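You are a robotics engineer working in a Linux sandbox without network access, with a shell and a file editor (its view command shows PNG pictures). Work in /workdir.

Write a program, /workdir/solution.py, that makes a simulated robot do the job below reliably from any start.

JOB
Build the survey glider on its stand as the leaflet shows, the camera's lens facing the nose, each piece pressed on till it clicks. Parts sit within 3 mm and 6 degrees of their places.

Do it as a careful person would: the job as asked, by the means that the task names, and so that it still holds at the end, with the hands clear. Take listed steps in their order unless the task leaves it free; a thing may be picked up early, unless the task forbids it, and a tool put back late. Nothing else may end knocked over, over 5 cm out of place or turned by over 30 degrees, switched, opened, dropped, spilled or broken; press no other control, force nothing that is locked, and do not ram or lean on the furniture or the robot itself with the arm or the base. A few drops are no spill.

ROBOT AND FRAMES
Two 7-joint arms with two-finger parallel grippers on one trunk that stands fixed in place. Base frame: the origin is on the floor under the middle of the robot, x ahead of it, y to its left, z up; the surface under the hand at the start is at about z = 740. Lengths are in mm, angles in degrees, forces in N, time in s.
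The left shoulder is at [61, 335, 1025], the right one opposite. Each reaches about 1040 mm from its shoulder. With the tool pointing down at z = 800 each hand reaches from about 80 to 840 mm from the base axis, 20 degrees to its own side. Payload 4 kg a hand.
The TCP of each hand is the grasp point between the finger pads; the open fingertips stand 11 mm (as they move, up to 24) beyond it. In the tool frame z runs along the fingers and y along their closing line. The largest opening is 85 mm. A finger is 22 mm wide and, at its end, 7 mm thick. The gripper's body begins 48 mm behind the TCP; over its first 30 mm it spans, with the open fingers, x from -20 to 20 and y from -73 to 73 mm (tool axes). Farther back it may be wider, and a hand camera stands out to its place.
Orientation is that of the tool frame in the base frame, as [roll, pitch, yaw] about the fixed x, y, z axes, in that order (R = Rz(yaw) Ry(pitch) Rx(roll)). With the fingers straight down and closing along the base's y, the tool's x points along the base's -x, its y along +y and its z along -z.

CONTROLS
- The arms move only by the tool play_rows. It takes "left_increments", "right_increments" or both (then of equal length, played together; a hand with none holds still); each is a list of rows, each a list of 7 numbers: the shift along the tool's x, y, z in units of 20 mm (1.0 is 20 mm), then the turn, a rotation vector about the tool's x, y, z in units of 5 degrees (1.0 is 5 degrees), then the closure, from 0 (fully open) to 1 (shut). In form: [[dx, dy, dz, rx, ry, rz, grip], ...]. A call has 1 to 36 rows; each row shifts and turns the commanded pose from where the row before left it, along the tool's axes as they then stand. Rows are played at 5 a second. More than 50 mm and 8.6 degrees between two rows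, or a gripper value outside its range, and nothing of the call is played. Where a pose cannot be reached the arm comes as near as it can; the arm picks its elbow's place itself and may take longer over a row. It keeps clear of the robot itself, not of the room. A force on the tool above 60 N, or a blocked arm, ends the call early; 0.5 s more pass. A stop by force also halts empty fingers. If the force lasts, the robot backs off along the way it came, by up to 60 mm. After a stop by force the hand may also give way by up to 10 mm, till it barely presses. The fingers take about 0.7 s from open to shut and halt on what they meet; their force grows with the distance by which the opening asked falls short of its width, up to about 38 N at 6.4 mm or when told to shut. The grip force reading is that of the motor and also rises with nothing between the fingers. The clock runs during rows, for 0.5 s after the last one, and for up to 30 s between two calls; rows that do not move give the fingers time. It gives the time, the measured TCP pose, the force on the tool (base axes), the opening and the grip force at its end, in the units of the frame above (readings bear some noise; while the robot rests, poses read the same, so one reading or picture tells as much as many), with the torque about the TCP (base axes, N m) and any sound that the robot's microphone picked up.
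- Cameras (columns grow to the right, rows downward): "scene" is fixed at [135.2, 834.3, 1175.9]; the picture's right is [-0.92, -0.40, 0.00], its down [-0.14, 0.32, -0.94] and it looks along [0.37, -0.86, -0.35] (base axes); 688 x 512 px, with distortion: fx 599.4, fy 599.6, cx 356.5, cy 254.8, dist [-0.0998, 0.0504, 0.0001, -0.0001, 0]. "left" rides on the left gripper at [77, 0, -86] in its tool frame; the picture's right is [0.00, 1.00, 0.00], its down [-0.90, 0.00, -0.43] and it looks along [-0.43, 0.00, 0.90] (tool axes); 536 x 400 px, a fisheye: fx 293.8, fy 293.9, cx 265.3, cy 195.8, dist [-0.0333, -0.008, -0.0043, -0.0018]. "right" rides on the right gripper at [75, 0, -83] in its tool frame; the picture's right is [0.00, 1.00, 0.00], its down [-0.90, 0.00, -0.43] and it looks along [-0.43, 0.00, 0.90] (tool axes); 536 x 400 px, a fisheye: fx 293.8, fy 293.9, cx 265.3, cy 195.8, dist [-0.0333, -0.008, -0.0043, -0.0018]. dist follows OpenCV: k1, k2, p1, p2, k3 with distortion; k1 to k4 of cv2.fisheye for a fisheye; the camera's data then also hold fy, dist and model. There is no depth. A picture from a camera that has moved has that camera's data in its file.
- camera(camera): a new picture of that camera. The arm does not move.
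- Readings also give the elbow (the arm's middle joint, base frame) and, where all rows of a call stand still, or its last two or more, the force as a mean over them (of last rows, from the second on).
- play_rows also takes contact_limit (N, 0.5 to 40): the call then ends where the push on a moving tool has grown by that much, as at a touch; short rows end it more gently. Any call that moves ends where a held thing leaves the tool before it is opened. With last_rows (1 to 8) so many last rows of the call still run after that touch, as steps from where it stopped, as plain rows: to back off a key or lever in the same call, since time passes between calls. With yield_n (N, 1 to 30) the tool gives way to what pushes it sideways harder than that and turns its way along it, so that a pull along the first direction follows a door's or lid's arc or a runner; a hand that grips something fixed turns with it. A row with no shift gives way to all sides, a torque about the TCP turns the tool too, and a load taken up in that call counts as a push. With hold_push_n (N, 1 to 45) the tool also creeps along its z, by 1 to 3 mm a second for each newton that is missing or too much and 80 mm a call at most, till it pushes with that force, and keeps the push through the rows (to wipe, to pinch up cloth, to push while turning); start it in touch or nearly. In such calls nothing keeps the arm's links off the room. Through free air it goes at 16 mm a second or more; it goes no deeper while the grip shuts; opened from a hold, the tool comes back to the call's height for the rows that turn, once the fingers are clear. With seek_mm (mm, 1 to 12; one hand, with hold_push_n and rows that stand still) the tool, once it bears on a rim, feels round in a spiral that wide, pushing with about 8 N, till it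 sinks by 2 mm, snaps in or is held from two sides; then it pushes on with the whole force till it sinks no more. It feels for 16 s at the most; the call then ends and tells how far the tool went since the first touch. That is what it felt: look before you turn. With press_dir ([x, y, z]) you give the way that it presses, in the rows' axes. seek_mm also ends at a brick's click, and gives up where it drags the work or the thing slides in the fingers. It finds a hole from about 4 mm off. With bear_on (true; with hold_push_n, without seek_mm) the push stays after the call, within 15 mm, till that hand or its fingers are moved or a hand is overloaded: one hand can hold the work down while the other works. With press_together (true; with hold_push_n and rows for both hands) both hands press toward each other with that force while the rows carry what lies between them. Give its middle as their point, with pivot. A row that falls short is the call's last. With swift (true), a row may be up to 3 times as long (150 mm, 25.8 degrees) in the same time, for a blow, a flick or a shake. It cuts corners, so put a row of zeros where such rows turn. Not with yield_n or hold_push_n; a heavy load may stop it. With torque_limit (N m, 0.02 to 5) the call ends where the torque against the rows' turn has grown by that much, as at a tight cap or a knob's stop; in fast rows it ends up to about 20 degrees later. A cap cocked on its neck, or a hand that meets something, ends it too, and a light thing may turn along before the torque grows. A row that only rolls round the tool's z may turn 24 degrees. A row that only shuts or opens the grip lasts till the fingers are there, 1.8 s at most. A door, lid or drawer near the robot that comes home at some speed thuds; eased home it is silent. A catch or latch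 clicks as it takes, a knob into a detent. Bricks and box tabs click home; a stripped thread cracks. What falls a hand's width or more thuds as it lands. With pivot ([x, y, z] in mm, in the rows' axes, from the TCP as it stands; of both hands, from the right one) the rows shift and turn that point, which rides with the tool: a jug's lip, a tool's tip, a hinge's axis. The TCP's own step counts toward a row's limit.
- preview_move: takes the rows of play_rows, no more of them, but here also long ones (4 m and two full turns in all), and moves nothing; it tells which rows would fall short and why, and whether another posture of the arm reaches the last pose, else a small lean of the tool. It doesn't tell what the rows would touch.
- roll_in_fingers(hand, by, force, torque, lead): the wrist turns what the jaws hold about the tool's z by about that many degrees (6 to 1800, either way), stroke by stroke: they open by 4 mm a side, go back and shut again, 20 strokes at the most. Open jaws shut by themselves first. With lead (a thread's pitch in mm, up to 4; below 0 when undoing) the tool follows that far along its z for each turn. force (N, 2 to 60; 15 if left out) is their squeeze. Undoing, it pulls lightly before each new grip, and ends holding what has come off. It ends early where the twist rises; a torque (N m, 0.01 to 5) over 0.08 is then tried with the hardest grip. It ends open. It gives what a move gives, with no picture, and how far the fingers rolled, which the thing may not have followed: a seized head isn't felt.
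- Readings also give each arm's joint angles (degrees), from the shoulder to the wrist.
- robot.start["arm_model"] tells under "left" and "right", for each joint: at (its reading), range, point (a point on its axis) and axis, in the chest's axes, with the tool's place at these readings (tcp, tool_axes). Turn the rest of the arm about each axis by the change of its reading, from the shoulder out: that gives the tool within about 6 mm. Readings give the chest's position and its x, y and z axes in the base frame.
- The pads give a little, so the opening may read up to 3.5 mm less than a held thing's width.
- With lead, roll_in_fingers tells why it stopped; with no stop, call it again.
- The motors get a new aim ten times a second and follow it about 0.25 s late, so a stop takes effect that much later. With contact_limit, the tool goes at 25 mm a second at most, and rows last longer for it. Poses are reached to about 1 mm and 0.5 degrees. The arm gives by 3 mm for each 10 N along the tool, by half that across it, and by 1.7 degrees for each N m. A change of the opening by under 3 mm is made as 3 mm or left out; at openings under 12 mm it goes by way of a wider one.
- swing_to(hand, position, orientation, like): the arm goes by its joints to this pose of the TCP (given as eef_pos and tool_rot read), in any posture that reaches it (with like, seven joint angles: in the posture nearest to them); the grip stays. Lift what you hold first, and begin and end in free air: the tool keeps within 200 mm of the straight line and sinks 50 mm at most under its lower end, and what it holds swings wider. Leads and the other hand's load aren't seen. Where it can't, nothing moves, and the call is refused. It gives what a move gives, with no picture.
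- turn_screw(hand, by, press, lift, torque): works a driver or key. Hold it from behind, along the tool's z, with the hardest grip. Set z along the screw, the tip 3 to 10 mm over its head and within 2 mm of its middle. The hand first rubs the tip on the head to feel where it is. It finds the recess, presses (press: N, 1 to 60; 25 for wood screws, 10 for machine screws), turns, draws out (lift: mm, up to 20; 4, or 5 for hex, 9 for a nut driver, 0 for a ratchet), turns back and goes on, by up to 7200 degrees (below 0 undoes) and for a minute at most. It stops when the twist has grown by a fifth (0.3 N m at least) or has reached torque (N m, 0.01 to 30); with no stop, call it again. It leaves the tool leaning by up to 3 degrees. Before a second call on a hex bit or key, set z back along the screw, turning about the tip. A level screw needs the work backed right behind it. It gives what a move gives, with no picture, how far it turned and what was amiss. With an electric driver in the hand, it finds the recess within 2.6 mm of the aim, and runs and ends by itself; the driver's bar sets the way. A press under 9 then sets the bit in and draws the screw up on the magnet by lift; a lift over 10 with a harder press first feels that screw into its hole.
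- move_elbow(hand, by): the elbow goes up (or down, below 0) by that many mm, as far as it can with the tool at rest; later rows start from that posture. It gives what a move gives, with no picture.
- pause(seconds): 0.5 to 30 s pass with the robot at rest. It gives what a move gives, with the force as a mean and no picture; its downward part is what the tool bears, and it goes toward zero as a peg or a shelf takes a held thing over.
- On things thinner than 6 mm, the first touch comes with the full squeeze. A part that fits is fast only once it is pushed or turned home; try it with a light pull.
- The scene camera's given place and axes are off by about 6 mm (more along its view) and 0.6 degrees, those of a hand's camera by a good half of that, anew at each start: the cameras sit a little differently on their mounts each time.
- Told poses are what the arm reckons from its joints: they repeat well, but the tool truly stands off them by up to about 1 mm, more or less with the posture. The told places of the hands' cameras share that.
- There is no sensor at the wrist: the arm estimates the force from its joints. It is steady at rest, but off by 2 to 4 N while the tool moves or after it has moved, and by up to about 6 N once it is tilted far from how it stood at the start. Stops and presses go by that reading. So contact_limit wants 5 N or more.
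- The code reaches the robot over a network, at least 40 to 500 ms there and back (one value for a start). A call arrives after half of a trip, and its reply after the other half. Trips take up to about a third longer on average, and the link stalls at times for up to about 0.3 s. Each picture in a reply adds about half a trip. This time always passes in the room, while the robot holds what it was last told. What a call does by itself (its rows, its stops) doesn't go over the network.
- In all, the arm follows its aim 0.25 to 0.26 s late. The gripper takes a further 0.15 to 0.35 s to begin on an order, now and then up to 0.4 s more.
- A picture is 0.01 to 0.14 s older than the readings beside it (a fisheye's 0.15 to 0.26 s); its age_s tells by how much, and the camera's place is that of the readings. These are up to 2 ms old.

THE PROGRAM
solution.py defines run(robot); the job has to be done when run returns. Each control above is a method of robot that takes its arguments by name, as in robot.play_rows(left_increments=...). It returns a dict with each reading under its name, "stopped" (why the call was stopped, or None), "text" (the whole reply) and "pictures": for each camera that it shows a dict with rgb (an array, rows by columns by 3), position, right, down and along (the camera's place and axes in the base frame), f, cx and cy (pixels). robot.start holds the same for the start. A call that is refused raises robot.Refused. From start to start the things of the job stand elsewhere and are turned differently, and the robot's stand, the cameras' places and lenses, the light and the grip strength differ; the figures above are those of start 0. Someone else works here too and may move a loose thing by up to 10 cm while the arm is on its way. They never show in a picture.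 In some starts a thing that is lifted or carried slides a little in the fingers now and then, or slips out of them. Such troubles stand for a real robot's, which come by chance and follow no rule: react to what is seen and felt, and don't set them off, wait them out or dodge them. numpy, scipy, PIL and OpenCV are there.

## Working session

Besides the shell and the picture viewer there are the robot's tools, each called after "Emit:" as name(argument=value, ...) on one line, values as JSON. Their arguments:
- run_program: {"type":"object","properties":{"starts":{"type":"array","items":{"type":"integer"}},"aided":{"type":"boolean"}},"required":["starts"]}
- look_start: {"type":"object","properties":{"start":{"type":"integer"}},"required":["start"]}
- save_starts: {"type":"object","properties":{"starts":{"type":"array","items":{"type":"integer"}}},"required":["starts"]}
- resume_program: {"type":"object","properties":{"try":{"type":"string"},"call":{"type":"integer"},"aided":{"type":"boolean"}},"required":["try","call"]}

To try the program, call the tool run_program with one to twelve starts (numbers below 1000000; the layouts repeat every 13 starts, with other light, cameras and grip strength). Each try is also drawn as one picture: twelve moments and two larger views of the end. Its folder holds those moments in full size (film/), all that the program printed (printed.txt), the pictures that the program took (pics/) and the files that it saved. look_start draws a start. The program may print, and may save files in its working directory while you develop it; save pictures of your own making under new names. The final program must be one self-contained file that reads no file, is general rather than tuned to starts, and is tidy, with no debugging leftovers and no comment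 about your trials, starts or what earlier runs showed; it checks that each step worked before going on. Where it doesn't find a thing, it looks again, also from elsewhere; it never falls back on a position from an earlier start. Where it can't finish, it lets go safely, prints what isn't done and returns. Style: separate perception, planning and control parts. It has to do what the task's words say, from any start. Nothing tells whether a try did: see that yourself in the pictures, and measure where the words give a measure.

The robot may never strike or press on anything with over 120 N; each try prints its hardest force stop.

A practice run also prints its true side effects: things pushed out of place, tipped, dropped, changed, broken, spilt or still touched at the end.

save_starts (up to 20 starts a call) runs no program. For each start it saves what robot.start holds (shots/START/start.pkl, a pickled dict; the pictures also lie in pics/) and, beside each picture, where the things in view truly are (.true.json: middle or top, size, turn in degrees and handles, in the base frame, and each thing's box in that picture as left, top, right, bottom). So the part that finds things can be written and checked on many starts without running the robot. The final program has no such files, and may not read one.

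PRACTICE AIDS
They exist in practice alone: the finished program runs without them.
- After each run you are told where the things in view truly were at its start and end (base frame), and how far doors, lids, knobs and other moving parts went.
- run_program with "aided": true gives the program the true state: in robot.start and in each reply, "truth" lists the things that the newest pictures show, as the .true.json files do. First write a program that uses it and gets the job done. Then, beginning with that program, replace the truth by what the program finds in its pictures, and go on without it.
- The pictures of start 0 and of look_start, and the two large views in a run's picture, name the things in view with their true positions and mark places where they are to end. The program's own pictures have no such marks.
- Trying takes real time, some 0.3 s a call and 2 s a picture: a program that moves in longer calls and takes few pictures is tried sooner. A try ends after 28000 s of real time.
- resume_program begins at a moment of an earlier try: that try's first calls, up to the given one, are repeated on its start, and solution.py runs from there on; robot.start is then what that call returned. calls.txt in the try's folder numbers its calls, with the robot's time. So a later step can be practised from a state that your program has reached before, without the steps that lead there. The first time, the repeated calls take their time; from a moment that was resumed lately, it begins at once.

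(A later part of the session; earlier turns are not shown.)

View /workdir/v/scene_0.png

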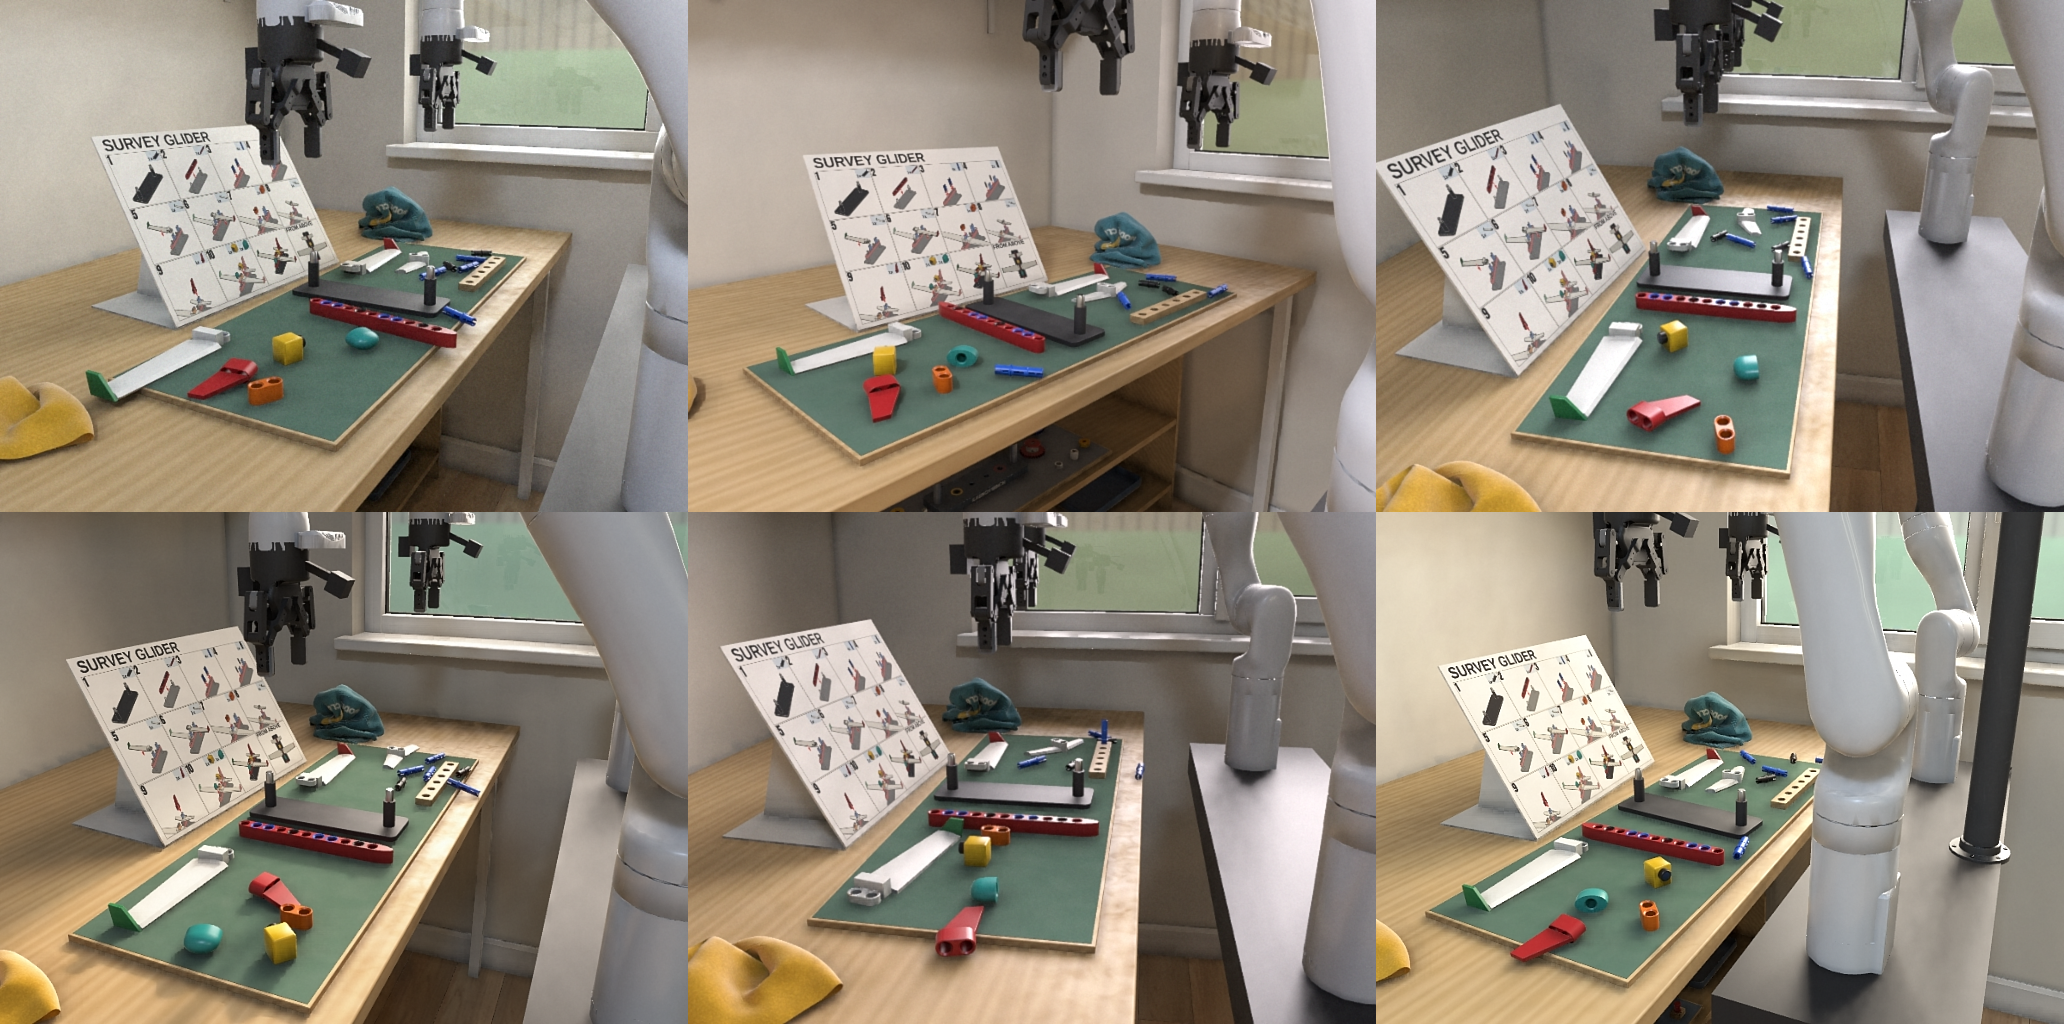

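View /workdir/v/scene_1.png

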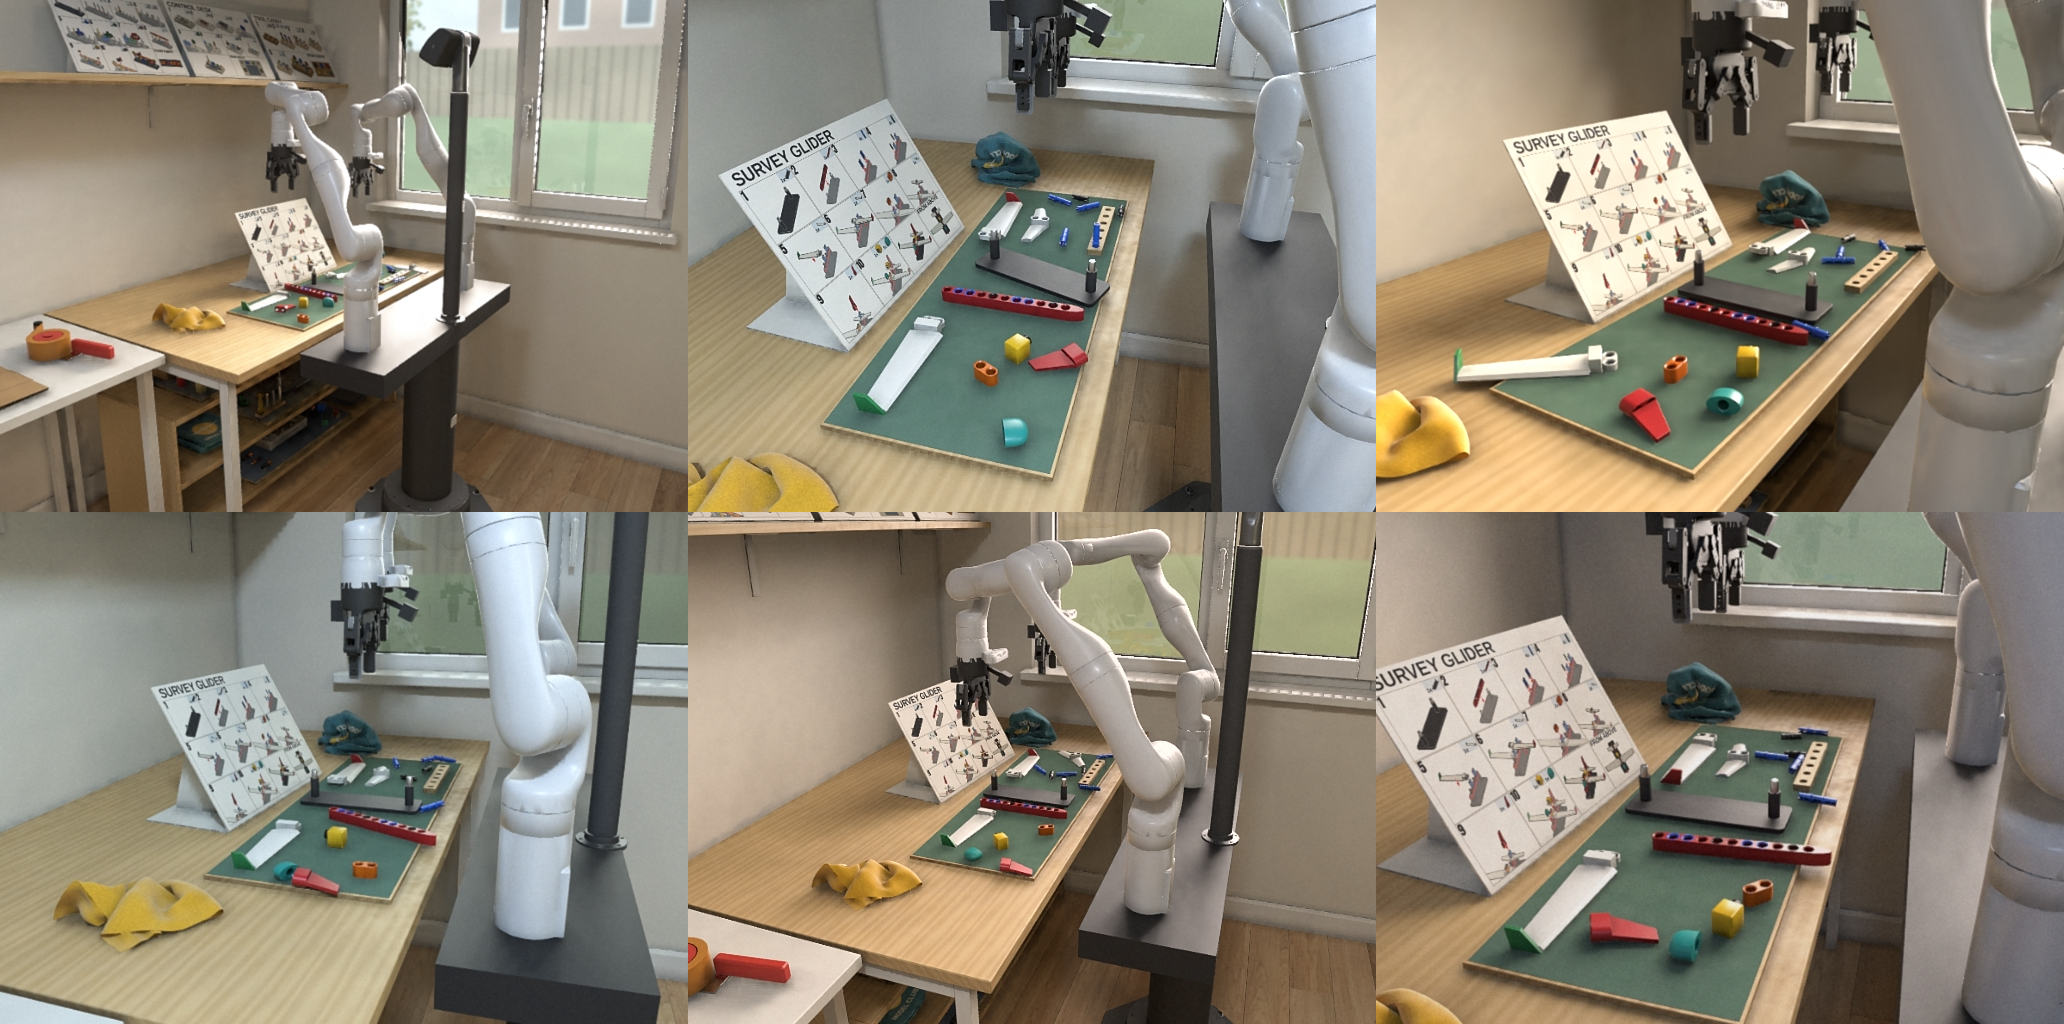

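```bash
cd /workdir; cat > dev/base.py <<'E'
import numpy as np, cv2, pickle, os, time
from scipy.spatial.transform import Rotation as Rot
def Rm(rpy): return Rot.from_euler('xyz',rpy,degrees=True).as_matrix()
def rv(v): return Rot.from_rotvec(np.radians(v)).as_matrix()
def Rz(a): return rv([0,0,a])
DOWN=np.diag([-1.,1,-1])
def unit(v): v=np.asarray(v,float); return v/np.linalg.norm(v)
class Dev:
    def __init__(s,robot):
        s.r=robot; s.last=robot.start; s.grip={'left':0.,'right':0.}; s.shots=[]
    def pose(s,h): return np.array(s.last[h+'_eef_pos']),Rm(s.last[h+'_tool_rot'])
    def rows(s,h,p,R,step=45,astep=8,start=None):
        p0,R0=start or s.pose(h)
        w=Rot.from_matrix(R0.T@R).as_rotvec()
        n=int(max(1,np.ceil(np.linalg.norm(p-p0)/step),np.ceil(np.degrees(np.linalg.norm(w))/astep)))
        out=[]
        for i in range(n):
            Ri=R0@Rot.from_rotvec(w*i/n).as_matrix()
            out.append([float(x) for x in [*(Ri.T@(p-p0)/n/20),*(np.degrees(w)/n/5),s.grip[h]]])
        return out
    def go(s,h,p,R=None,step=45,astep=8,**k):
        if R is None: R=s.pose(h)[1]
        rows=s.rows(h,np.array(p,float),R,step,astep)
        for i in range(0,len(rows),36):
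            s.last=s.r.play_rows(**{h+'_increments':rows[i:i+36]},**k)
            if s.last['stopped']: print('STOP',s.last['stopped']); break
        q,Q=s.pose(h)
        print(h,'go',np.round(p,1),'err',np.round(q-p,1),np.round(np.degrees(Rot.from_matrix(Q@R.T).as_rotvec()),1),'F',s.last[h+'_contact_force'],'w',s.last[h+'_grip_width'],'t',s.last['t'])
        return s.last
    def setgrip(s,h,g,n=1):
        s.grip[h]=g
        s.last=s.r.play_rows(**{h+'_increments':[[0,0,0,0,0,0,g]]*n})
        print(h,'grip',g,s.last[h+'_grip_width'],s.last[h+'_finger_force'],'t',s.last['t'])
    def shot(s,cam,name=None):
        r=s.r.camera(camera=cam); s.last=r
        s.shots.append(dict(name=name,cam=cam,pic=r['pictures'][cam],read={k:v for k,v in r.items() if k not in('pictures',)}))
        return r['pictures'][cam]
    def save(s,f='shots.pkl'): pickle.dump(s.shots,open(f,'wb'))
CAMP=np.array([76,0,-85.]); CAMR=np.array([[0,1,0],[-.902,0,-.431],[-.431,0,.902]]).T
def look_pose(target,dirn,dist,down):
    z=unit(dirn); y=unit(np.array(down,float)-z*np.dot(down,z)); x=np.cross(y,z)
    Rc=np.column_stack([x,y,z]); R=Rot.from_matrix(Rc@CAMR.T).as_matrix()
    return np.array(target)-z*dist-R@CAMP,R
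E
cat > dev/cam.py <<'E'
import numpy as np, cv2
def axes(p): 
    M=np.array([p['right'],p['down'],p['along']],float); u,_,v=np.linalg.svd(M); return u@v
def project(p,X):
    X=np.asarray(X,float); c=(X-np.array(p['position']))@axes(p).T
    k=np.asarray(p['dist'])
    if p['model']=='fisheye':
        r=np.hypot(c[...,0],c[...,1]); th=np.arctan2(r,c[...,2]); t2=th*th
        s=th*(1+t2*(k[0]+t2*(k[1]+t2*(k[2]+t2*k[3]))))/np.maximum(r,1e-9)
        x,y=c[...,0]*s,c[...,1]*s
    else:
        x,y=c[...,0]/c[...,2],c[...,1]/c[...,2]; r2=x*x+y*y; s=1+r2*(k[0]+r2*(k[1]+r2*k[4]))
        x,y=x*s+2*k[2]*x*y+k[3]*(r2+2*x*x),y*s+k[2]*(r2+2*y*y)+2*k[3]*x*y
    return np.stack([x*p['f']+p['cx'],y*p['fy']+p['cy']],-1)
def rays(p,uv):
    uv=np.asarray(uv,float).reshape(-1,1,2); K=np.array([[p['f'],0,p['cx']],[0,p['fy'],p['cy']],[0,0,1]])
    n=(cv2.fisheye.undistortPoints(uv,K,np.asarray(p['dist'],float)) if p['model']=='fisheye' else cv2.undistortPoints(uv,K,np.asarray(p['dist'],float))).reshape(-1,2)
    d=np.c_[n,np.ones(len(n))]@axes(p); return d/np.linalg.norm(d,axis=1,keepdims=True)
def onplane(p,uv,z):
    d=rays(p,uv); o=np.array(p['position']); return o+d*((z-o[2])/d[:,2:3])
def tri(ps,uvs):
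    A=np.zeros((3,3));b=np.zeros(3)
    for p,uv in zip(ps,uvs):
        d=rays(p,uv)[0]; M=np.eye(3)-np.outer(d,d); A+=M; b+=M@np.array(p['position'])
    return np.linalg.solve(A,b)
def ortho(p,o,ex,ey,w,h,sc):
    u,v=np.meshgrid((np.arange(int(w*sc))+.5)/sc-w/2,(np.arange(int(h*sc))+.5)/sc-h/2)
    X=np.array(o,float)+u[...,None]*np.array(ex)+v[...,None]*np.array(ey)
    m=project(p,X).astype(np.float32)
    return cv2.remap(p['rgb'],m[...,0],m[...,1],cv2.INTER_CUBIC)
E
python3 - <<'E'
import sys; sys.path.insert(0,'dev')
from cam import *
import pickle
d=pickle.load(open('shots/0/start.pkl','rb'))['pictures']
print(onplane(d['scene'],[[164,333],[300,272]],740))
print(onplane(d['left'],[[165,253],[345,253]],740))
r=rays(d['scene'],[[67,155],[232,116]]); o=d['scene']['position']
for ri,y in zip(r,(230,-150)): print(o+ri*(y-o[1])/ri[1])
E
```

```text
[[734.09981332 206.00251341 740.        ]
 [660.45090915 -98.46440952 740.        ]]
[[691.61288355 -87.45898013 740.        ]
 [689.01261102 246.84999935 740.        ]]
[ 854.68849112  230.         1013.21575888]
[ 829.56838388 -150.         1021.36667563]
```

```bash
cd /workdir; cat dev/base.py > solution.py; cat >> solution.py <<'E'
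def run(robot):
    d=Dev(robot)
    # leaflet: bottom x~690 z740, top x~850 z1010, y -100..250
    up=unit([150,0,275]); n=np.array([up[2],0,-up[0]])
    d.go('right',[350,-400,1050],DOWN)
    c=np.array([765,75,875.])
    p,R=look_pose(c,n,330,up); d.go('left',p,R); d.shot('left','leaf')
    d.shot('scene')
    for v in (75,0,-75):
        for y in (190,110,30,-40):
            t=c+up*v; t[1]=y
            p,R=look_pose(t+up*15,n,165,up); d.go('left',p,R); d.shot('left',f'leaf{v}_{y}')
    d.save()
E
```

```text
(no output)
```

Emit:
run_program(starts=[0])

```text
start 0: the program crashed; ended at 4 s after 4 calls; force stops 0; side effects: none; picture: runs/002_start0/film.png
truly, at the start (base frame, mm): glider stand middle [508.0, 40.0, 783.0], turned -90.0 degrees; fuselage beam middle [490.0, 132.0, 759.0], turned -90.0 degrees; long jumbo pin middle [388.0, -65.0, 756.0], turned 111.0 degrees; long jumbo pin middle [404.0, -333.0, 756.0], turned 160.0 degrees; long jumbo pin middle [451.0, -174.0, 756.0], turned -54.0 degrees; long jumbo pin middle [354.0, -324.0, 755.0], turned 128.0 degrees; short jumbo pin middle [514.0, -150.0, 756.0], turned 44.0 degrees; short jumbo pin middle [422.0, -133.0, 756.0], turned -54.0 degrees; green-tipped wing middle [641.0, 349.0, 762.0], turned -167.0 degrees; red-tipped wing middle [598.0, -160.0, 762.0], turned -92.0 degrees; wing clamp middle [427.0, 317.0, 759.0], turned -159.0 degrees; tailplane middle [488.0, -276.0, 759.0], turned 54.0 degrees; tail fin middle [487.0, 317.0, 756.0], turned 61.0 degrees; canopy middle [549.0, 250.0, 760.0], turned -163.0 degrees; camera pod middle [468.0, 214.0, 764.0], turned 140.0 degrees; glider board middle [500.0, 40.0, 750.0], turned -90.0 degrees
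truly, at the end (base frame, mm): glider stand middle [508.0, 40.0, 783.0], turned -90.0 degrees; fuselage beam middle [490.0, 132.0, 759.0], turned -90.0 degrees; long jumbo pin middle [388.0, -65.0, 756.0], turned 111.0 degrees; long jumbo pin middle [404.0, -333.0, 756.0], turned 160.0 degrees; long jumbo pin middle [451.0, -174.0, 756.0], turned -54.0 degrees; long jumbo pin middle [354.0, -324.0, 755.0], turned 128.0 degrees; short jumbo pin middle [514.0, -150.0, 756.0], turned 44.0 degrees; short jumbo pin middle [422.0, -133.0, 756.0], turned -54.0 degrees; green-tipped wing middle [641.0, 349.0, 762.0], turned -167.0 degrees; red-tipped wing middle [598.0, -160.0, 762.0], turned -92.0 degrees; wing clamp middle [427.0, 317.0, 759.0], turned -159.0 degrees; tailplane middle [488.0, -276.0, 759.0], turned 54.0 degrees; tail fin middle [487.0, 317.0, 756.0], turned 61.0 degrees; canopy middle [549.0, 250.0, 760.0], turned -163.0 degrees; camera pod middle [468.0, 214.0, 764.0], turned 140.0 degrees; glider leaflet middle [783.0, 39.0, 873.0], turned -89.0 degrees
right go [ 350 -400 1050] err [-0.7 -0.1  0.3] [ 0.4 -0.3  0.2] F [0.1, 1.3, -0.4] w 85.1 t 1.6
left go [ 586.7   75.  1008.6] err [ 0.2 -0.2  0.2] [0.2 0.1 0. ] F [-1.2, -0.4, -0.4] w 85.1 t 3.4
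Traceback (most recent call last):
  File "solution.py", line 55, in run
    p,R=look_pose(t+up*15,n,165,up); d.go('left',p,R); d.shot('left',f'leaf{v}_{y}')
                                     ~~~~^^^^^^^^^^^^
  File "solution.py", line 23, in go
    rows=s.rows(h,np.array(p,float),R,step,astep)
  File "solution.py", line 13, in rows
    p0,R0=start or s.pose(h)
                   ~~~~~~^^^
  File "solution.py", line 11, in pose
    def pose(s,h): return np.array(s.last[h+'_eef_pos']),Rm(s.last[h+'_tool_rot'])
                                   ~~~~~~^^^^^^^^^^^^^^
KeyError: 'left_eef_pos'
```

```bash
cd /workdir; sed -i 's/r=s.r.camera(camera=cam); s.last=r/r=s.r.camera(camera=cam)/; s/read={k:v for k,v in r.items() if k not in(.pictures.,)}/read={k:v for k,v in s.last.items() if k!="pictures"},rep={k:v for k,v in r.items() if k!="pictures"}/' dev/base.py solution.py; ls -R runs/002_start0; cat runs/002_start0/calls.txt
```

```text
runs/002_start0:
calls.txt
film
film.png
pics
printed.txt
solution.py

runs/002_start0/film:
00_0s.png
01_0s.png
02_0s.png
03_4s.png
04_4s.png
05_4s.png
06_4s.png
07_4s.png
08_4s.png
09_4s.png
10_4s.png
11_4s.png

runs/002_start0/pics:
000_left.json
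000_left.png
000_right.json
000_right.png
000_scene.json
000_scene.png
003_left.json
003_left.png
004_scene.json
004_scene.png
1 1.6 s play_rows
2 3.4 s play_rows
3 3.5 s camera
4 3.7 s camera
```

Emit:
run_program(starts=[0])

```text
start 0: the program ran to its end; ended at 25 s after 28 calls; force stops 0; side effects: none; picture: runs/003_start0/film.png
truly, at the start (base frame, mm): glider stand middle [508.0, 40.0, 783.0], turned -90.0 degrees; fuselage beam middle [490.0, 132.0, 759.0], turned -90.0 degrees; long jumbo pin middle [388.0, -65.0, 756.0], turned 111.0 degrees; long jumbo pin middle [404.0, -333.0, 756.0], turned 160.0 degrees; long jumbo pin middle [451.0, -174.0, 756.0], turned -54.0 degrees; long jumbo pin middle [354.0, -324.0, 755.0], turned 128.0 degrees; short jumbo pin middle [514.0, -150.0, 756.0], turned 44.0 degrees; short jumbo pin middle [422.0, -133.0, 756.0], turned -54.0 degrees; green-tipped wing middle [641.0, 349.0, 762.0], turned -167.0 degrees; red-tipped wing middle [598.0, -160.0, 762.0], turned -92.0 degrees; wing clamp middle [427.0, 317.0, 759.0], turned -159.0 degrees; tailplane middle [488.0, -276.0, 759.0], turned 54.0 degrees; tail fin middle [487.0, 317.0, 756.0], turned 61.0 degrees; canopy middle [549.0, 250.0, 760.0], turned -163.0 degrees; camera pod middle [468.0, 214.0, 764.0], turned 140.0 degrees; glider board middle [500.0, 40.0, 750.0], turned -90.0 degrees
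truly, at the end (base frame, mm): glider stand middle [508.0, 40.0, 783.0], turned -90.0 degrees; fuselage beam middle [490.0, 132.0, 759.0], turned -90.0 degrees; long jumbo pin middle [388.0, -65.0, 756.0], turned 111.0 degrees; long jumbo pin middle [404.0, -333.0, 756.0], turned 160.0 degrees; long jumbo pin middle [451.0, -174.0, 756.0], turned -54.0 degrees; long jumbo pin middle [354.0, -324.0, 755.0], turned 128.0 degrees; short jumbo pin middle [514.0, -150.0, 756.0], turned 44.0 degrees; short jumbo pin middle [422.0, -133.0, 756.0], turned -54.0 degrees; green-tipped wing middle [641.0, 349.0, 762.0], turned -167.0 degrees; red-tipped wing middle [598.0, -160.0, 762.0], turned -92.0 degrees; wing clamp middle [427.0, 317.0, 759.0], turned -159.0 degrees; tailplane middle [488.0, -276.0, 759.0], turned 54.0 degrees; tail fin middle [487.0, 317.0, 756.0], turned 61.0 degrees; canopy middle [549.0, 250.0, 760.0], turned -163.0 degrees; camera pod middle [468.0, 214.0, 764.0], turned 140.0 degrees; glider leaflet middle [783.0, 39.0, 873.0], turned -89.0 degrees
right go [ 350 -400 1050] err [-0.7 -0.1  0.3] [ 0.4 -0.3  0.2] F [0.1, 1.3, -0.4] w 85.1 t 1.6
left go [ 586.7   75.  1008.6] err [ 0.2 -0.2  0.2] [0.2 0.1 0. ] F [-1.2, -0.4, -0.4] w 85.1 t 3.4
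left go [ 774.6  190.  1008.6] err [-0.3 -1.3  1.2] [ 0.  -0.4 -0. ] F [2.1, -1.1, 1.3] w 85.1 t 6.1
left go [ 774.6  110.  1008.6] err [ 0.8  1.3 -0. ] [-0.2  0.1  0.3] F [-0.1, 0.9, -0.2] w 85.1 t 7.3
left go [ 774.6   30.  1008.6] err [-0.2  0.8 -0.8] [ 0.2  0.2 -0.2] F [0.6, 0.8, 1.2] w 85.1 t 8.6
left go [ 774.6  -40.  1008.6] err [0.3 0.3 1.3] [-0.  -0.2 -0.1] F [1.2, 0.3, -0.1] w 85.1 t 10.5
left go [738.7 190.  942.8] err [-1.1 -0.4 -1.4] [-0.2 -0.3 -0.2] F [0.0, -1.9, 0.2] w 85.1 t 12.5
left go [738.7 110.  942.8] err [1.8 0.6 1.2] [0.3 0.1 0.3] F [-1.2, -0.1, 0.4] w 85.1 t 13.8
left go [738.7  30.  942.8] err [-1.1 -0.5 -0.7] [-0.2  0.1 -0.3] F [-1.9, -0.3, 1.3] w 85.1 t 15.3
left go [738.7 -40.  942.8] err [0.1 0.6 0.8] [0.1 0.2 0.2] F [-0.2, -0.1, 1.0] w 85.1 t 17.2
left go [702.8 190.  877. ] err [ 0.6 -1.7 -1.7] [-0.3 -0.1  0.1] F [1.2, -0.7, 0.7] w 85.1 t 20.0
left go [702.8 110.  877. ] err [-0.3  1.2  0.7] [-0.1  0.  -0.1] F [-0.1, 0.5, 1.2] w 85.1 t 22.0
left go [702.8  30.  877. ] err [ 0.3  0.9 -0.6] [ 0.2 -0.2  0.1] F [0.7, 2.2, 1.6] w 85.1 t 23.2
left go [702.8 -40.  877. ] err [-0.8 -1.  -0.9] [-0.1  0.1 -0.2] F [0.4, 0.0, 0.4] w 85.1 t 24.6
```

```bash
cd /workdir; ls runs/003_start0; python3 - <<'E'
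import sys; sys.path.insert(0,'dev')
from cam import *
import pickle
S=pickle.load(open('runs/003_start0/shots.pkl','rb'))
print(S[0]['rep'])
cv2.imwrite('v/a.png',cv2.resize(S[0]['pic']['rgb'][::-1,::-1,::-1],None,fx=2,fy=2,interpolation=cv2.INTER_CUBIC))
ims=[s['pic']['rgb'][::-1,::-1,::-1] for s in S[2:]]
cv2.imwrite('v/b.png',np.vstack([np.hstack(ims[4*i:4*i+4]) for i in range(3)]))
E
```

```text
calls.txt
film
film.png
pics
printed.txt
shots.pkl
solution.py
{'stopped': None, 'text': 'taken', 'taken': ''}
```

View /workdir/v/a.png

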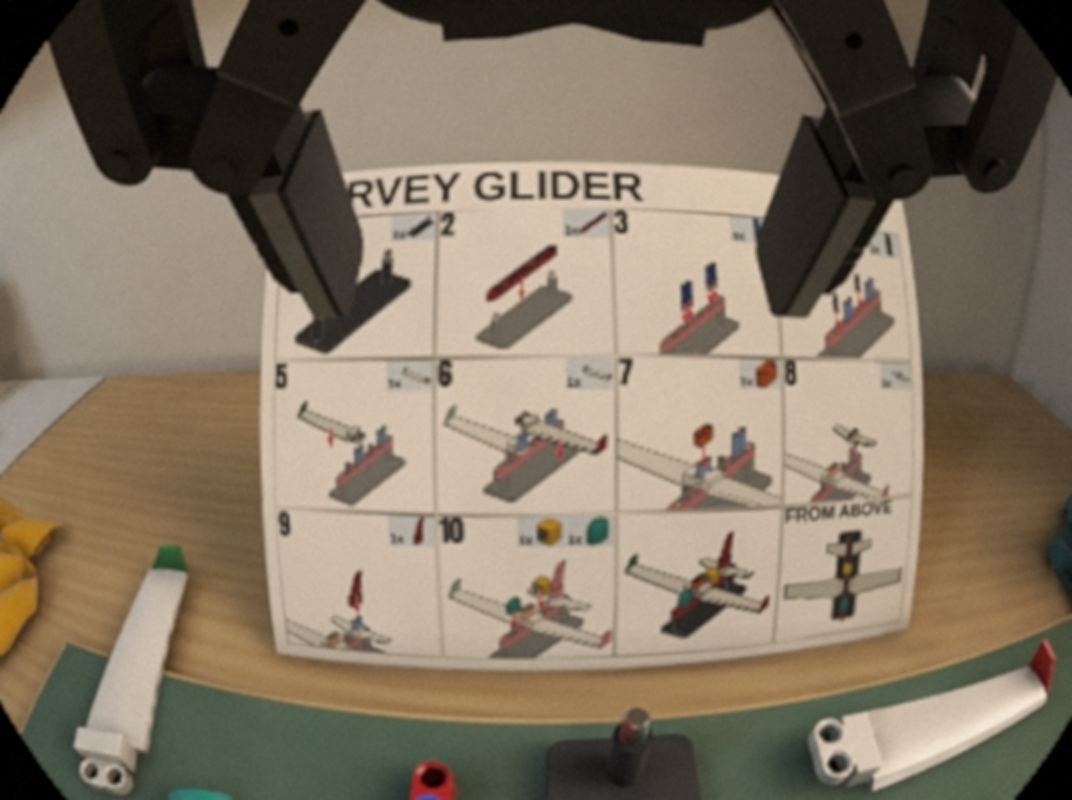

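View /workdir/v/b.png

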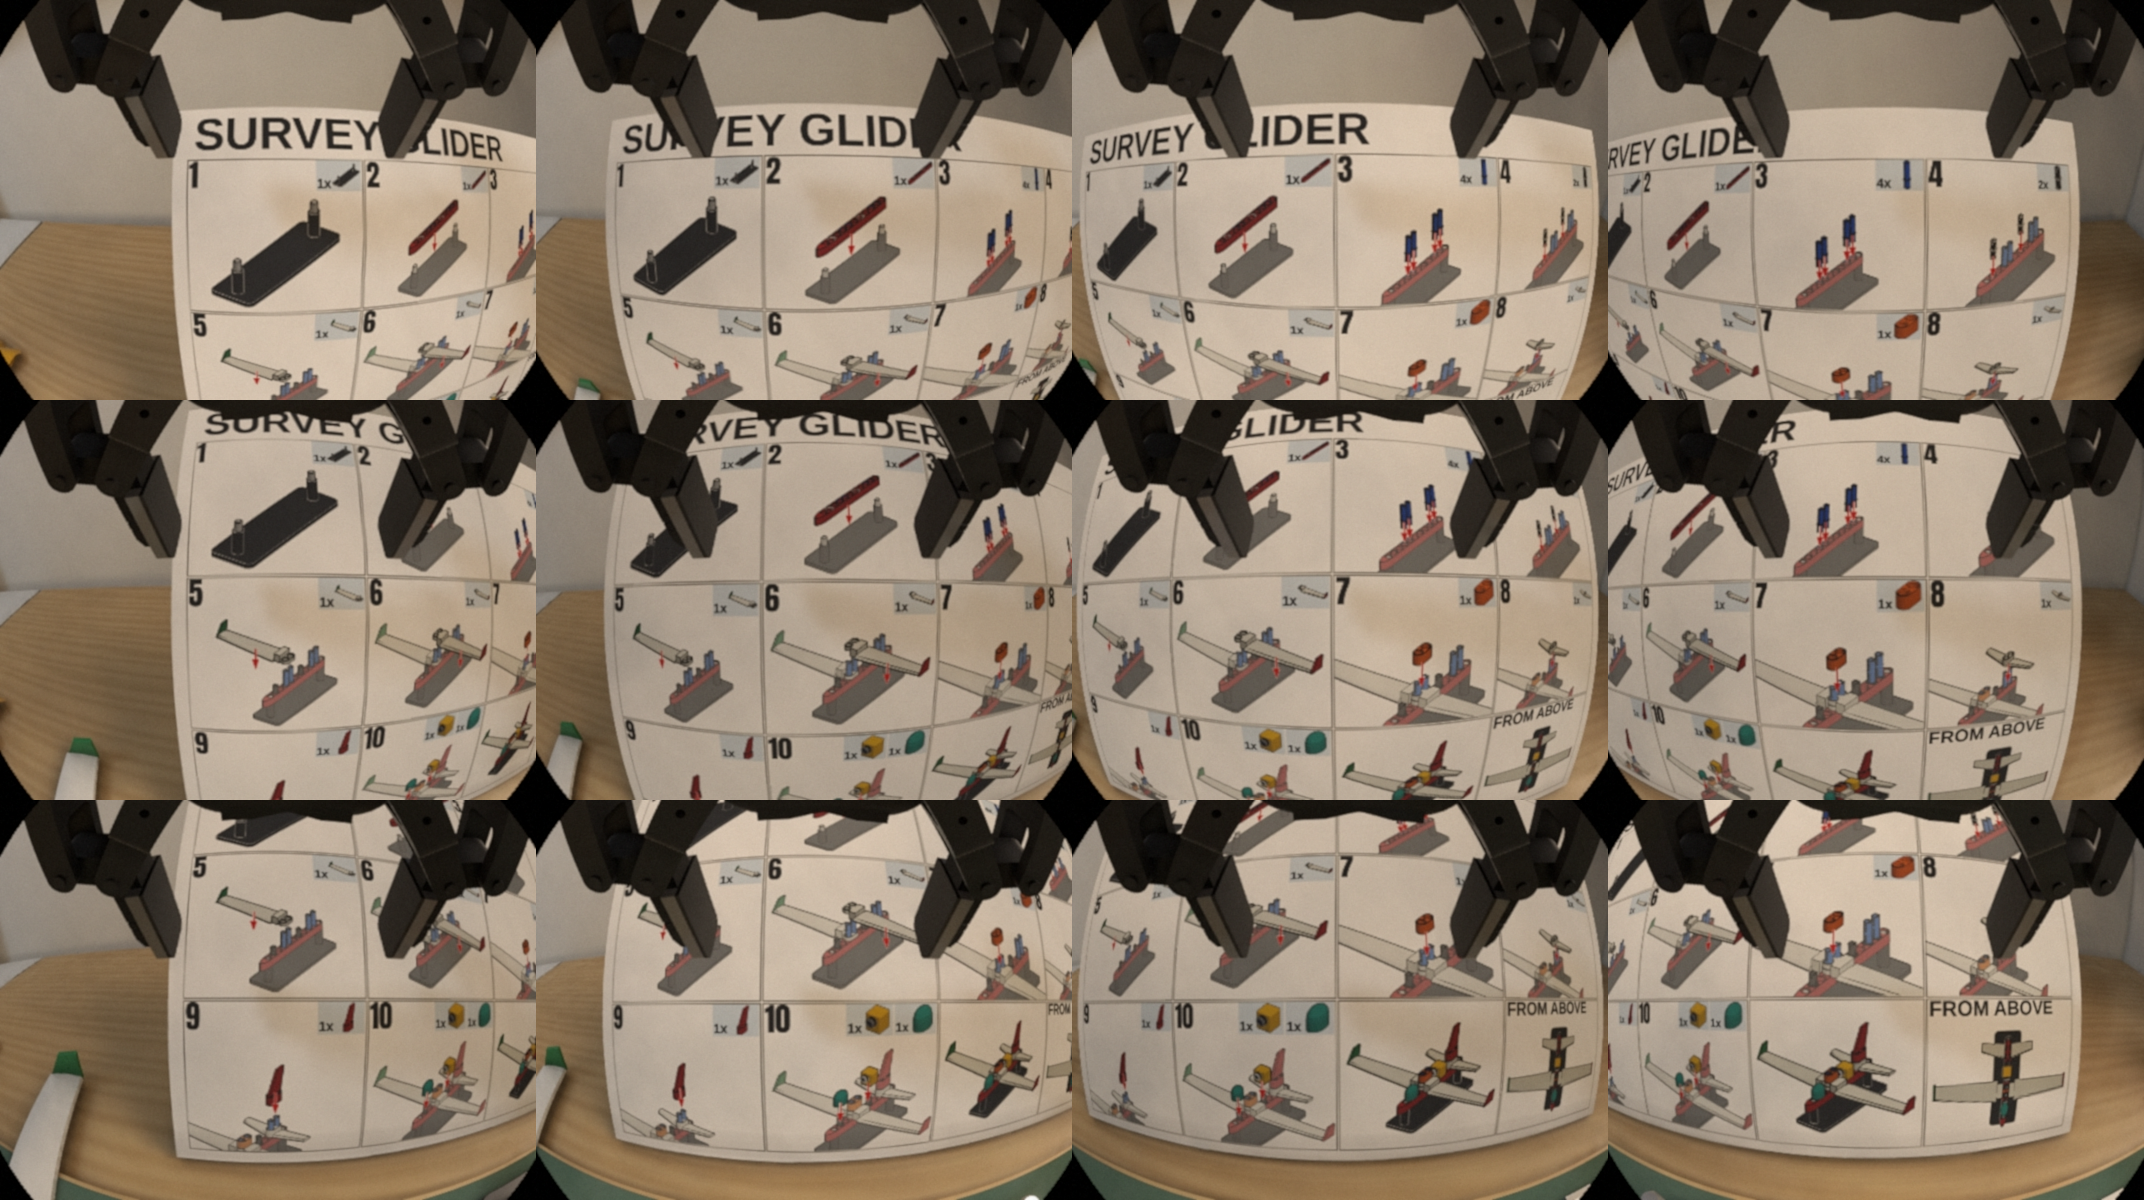

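```bash
cd /workdir; python3 - <<'E'
import sys; sys.path.insert(0,'dev')
from cam import *
import pickle
S=pickle.load(open('runs/003_start0/shots.pkl','rb'))
ims=[s['pic']['rgb'][::-1,::-1,::-1] for s in S[2:]]
def crop(i,x,y,w=170,h=140):
    return cv2.resize(ims[i][y-h//2:y+h//2,x-w//2:x+w//2],None,fx=4,fy=4,interpolation=cv2.INTER_CUBIC)
c=[crop(0,275,245),crop(1,312,240),crop(2,350,245),crop(3,395,245),crop(4,275,262),crop(5,315,262),crop(6,345,262),crop(7,385,262),crop(8,275,285),crop(9,315,285),crop(10,350,280),crop(11,388,275)]
cv2.imwrite('v/a.png',np.vstack([np.hstack(c[0:3]),np.hstack(c[3:6])]))
cv2.imwrite('v/b.png',np.vstack([np.hstack(c[6:9]),np.hstack(c[9:12])]))
E
```

```text
(no output)
```

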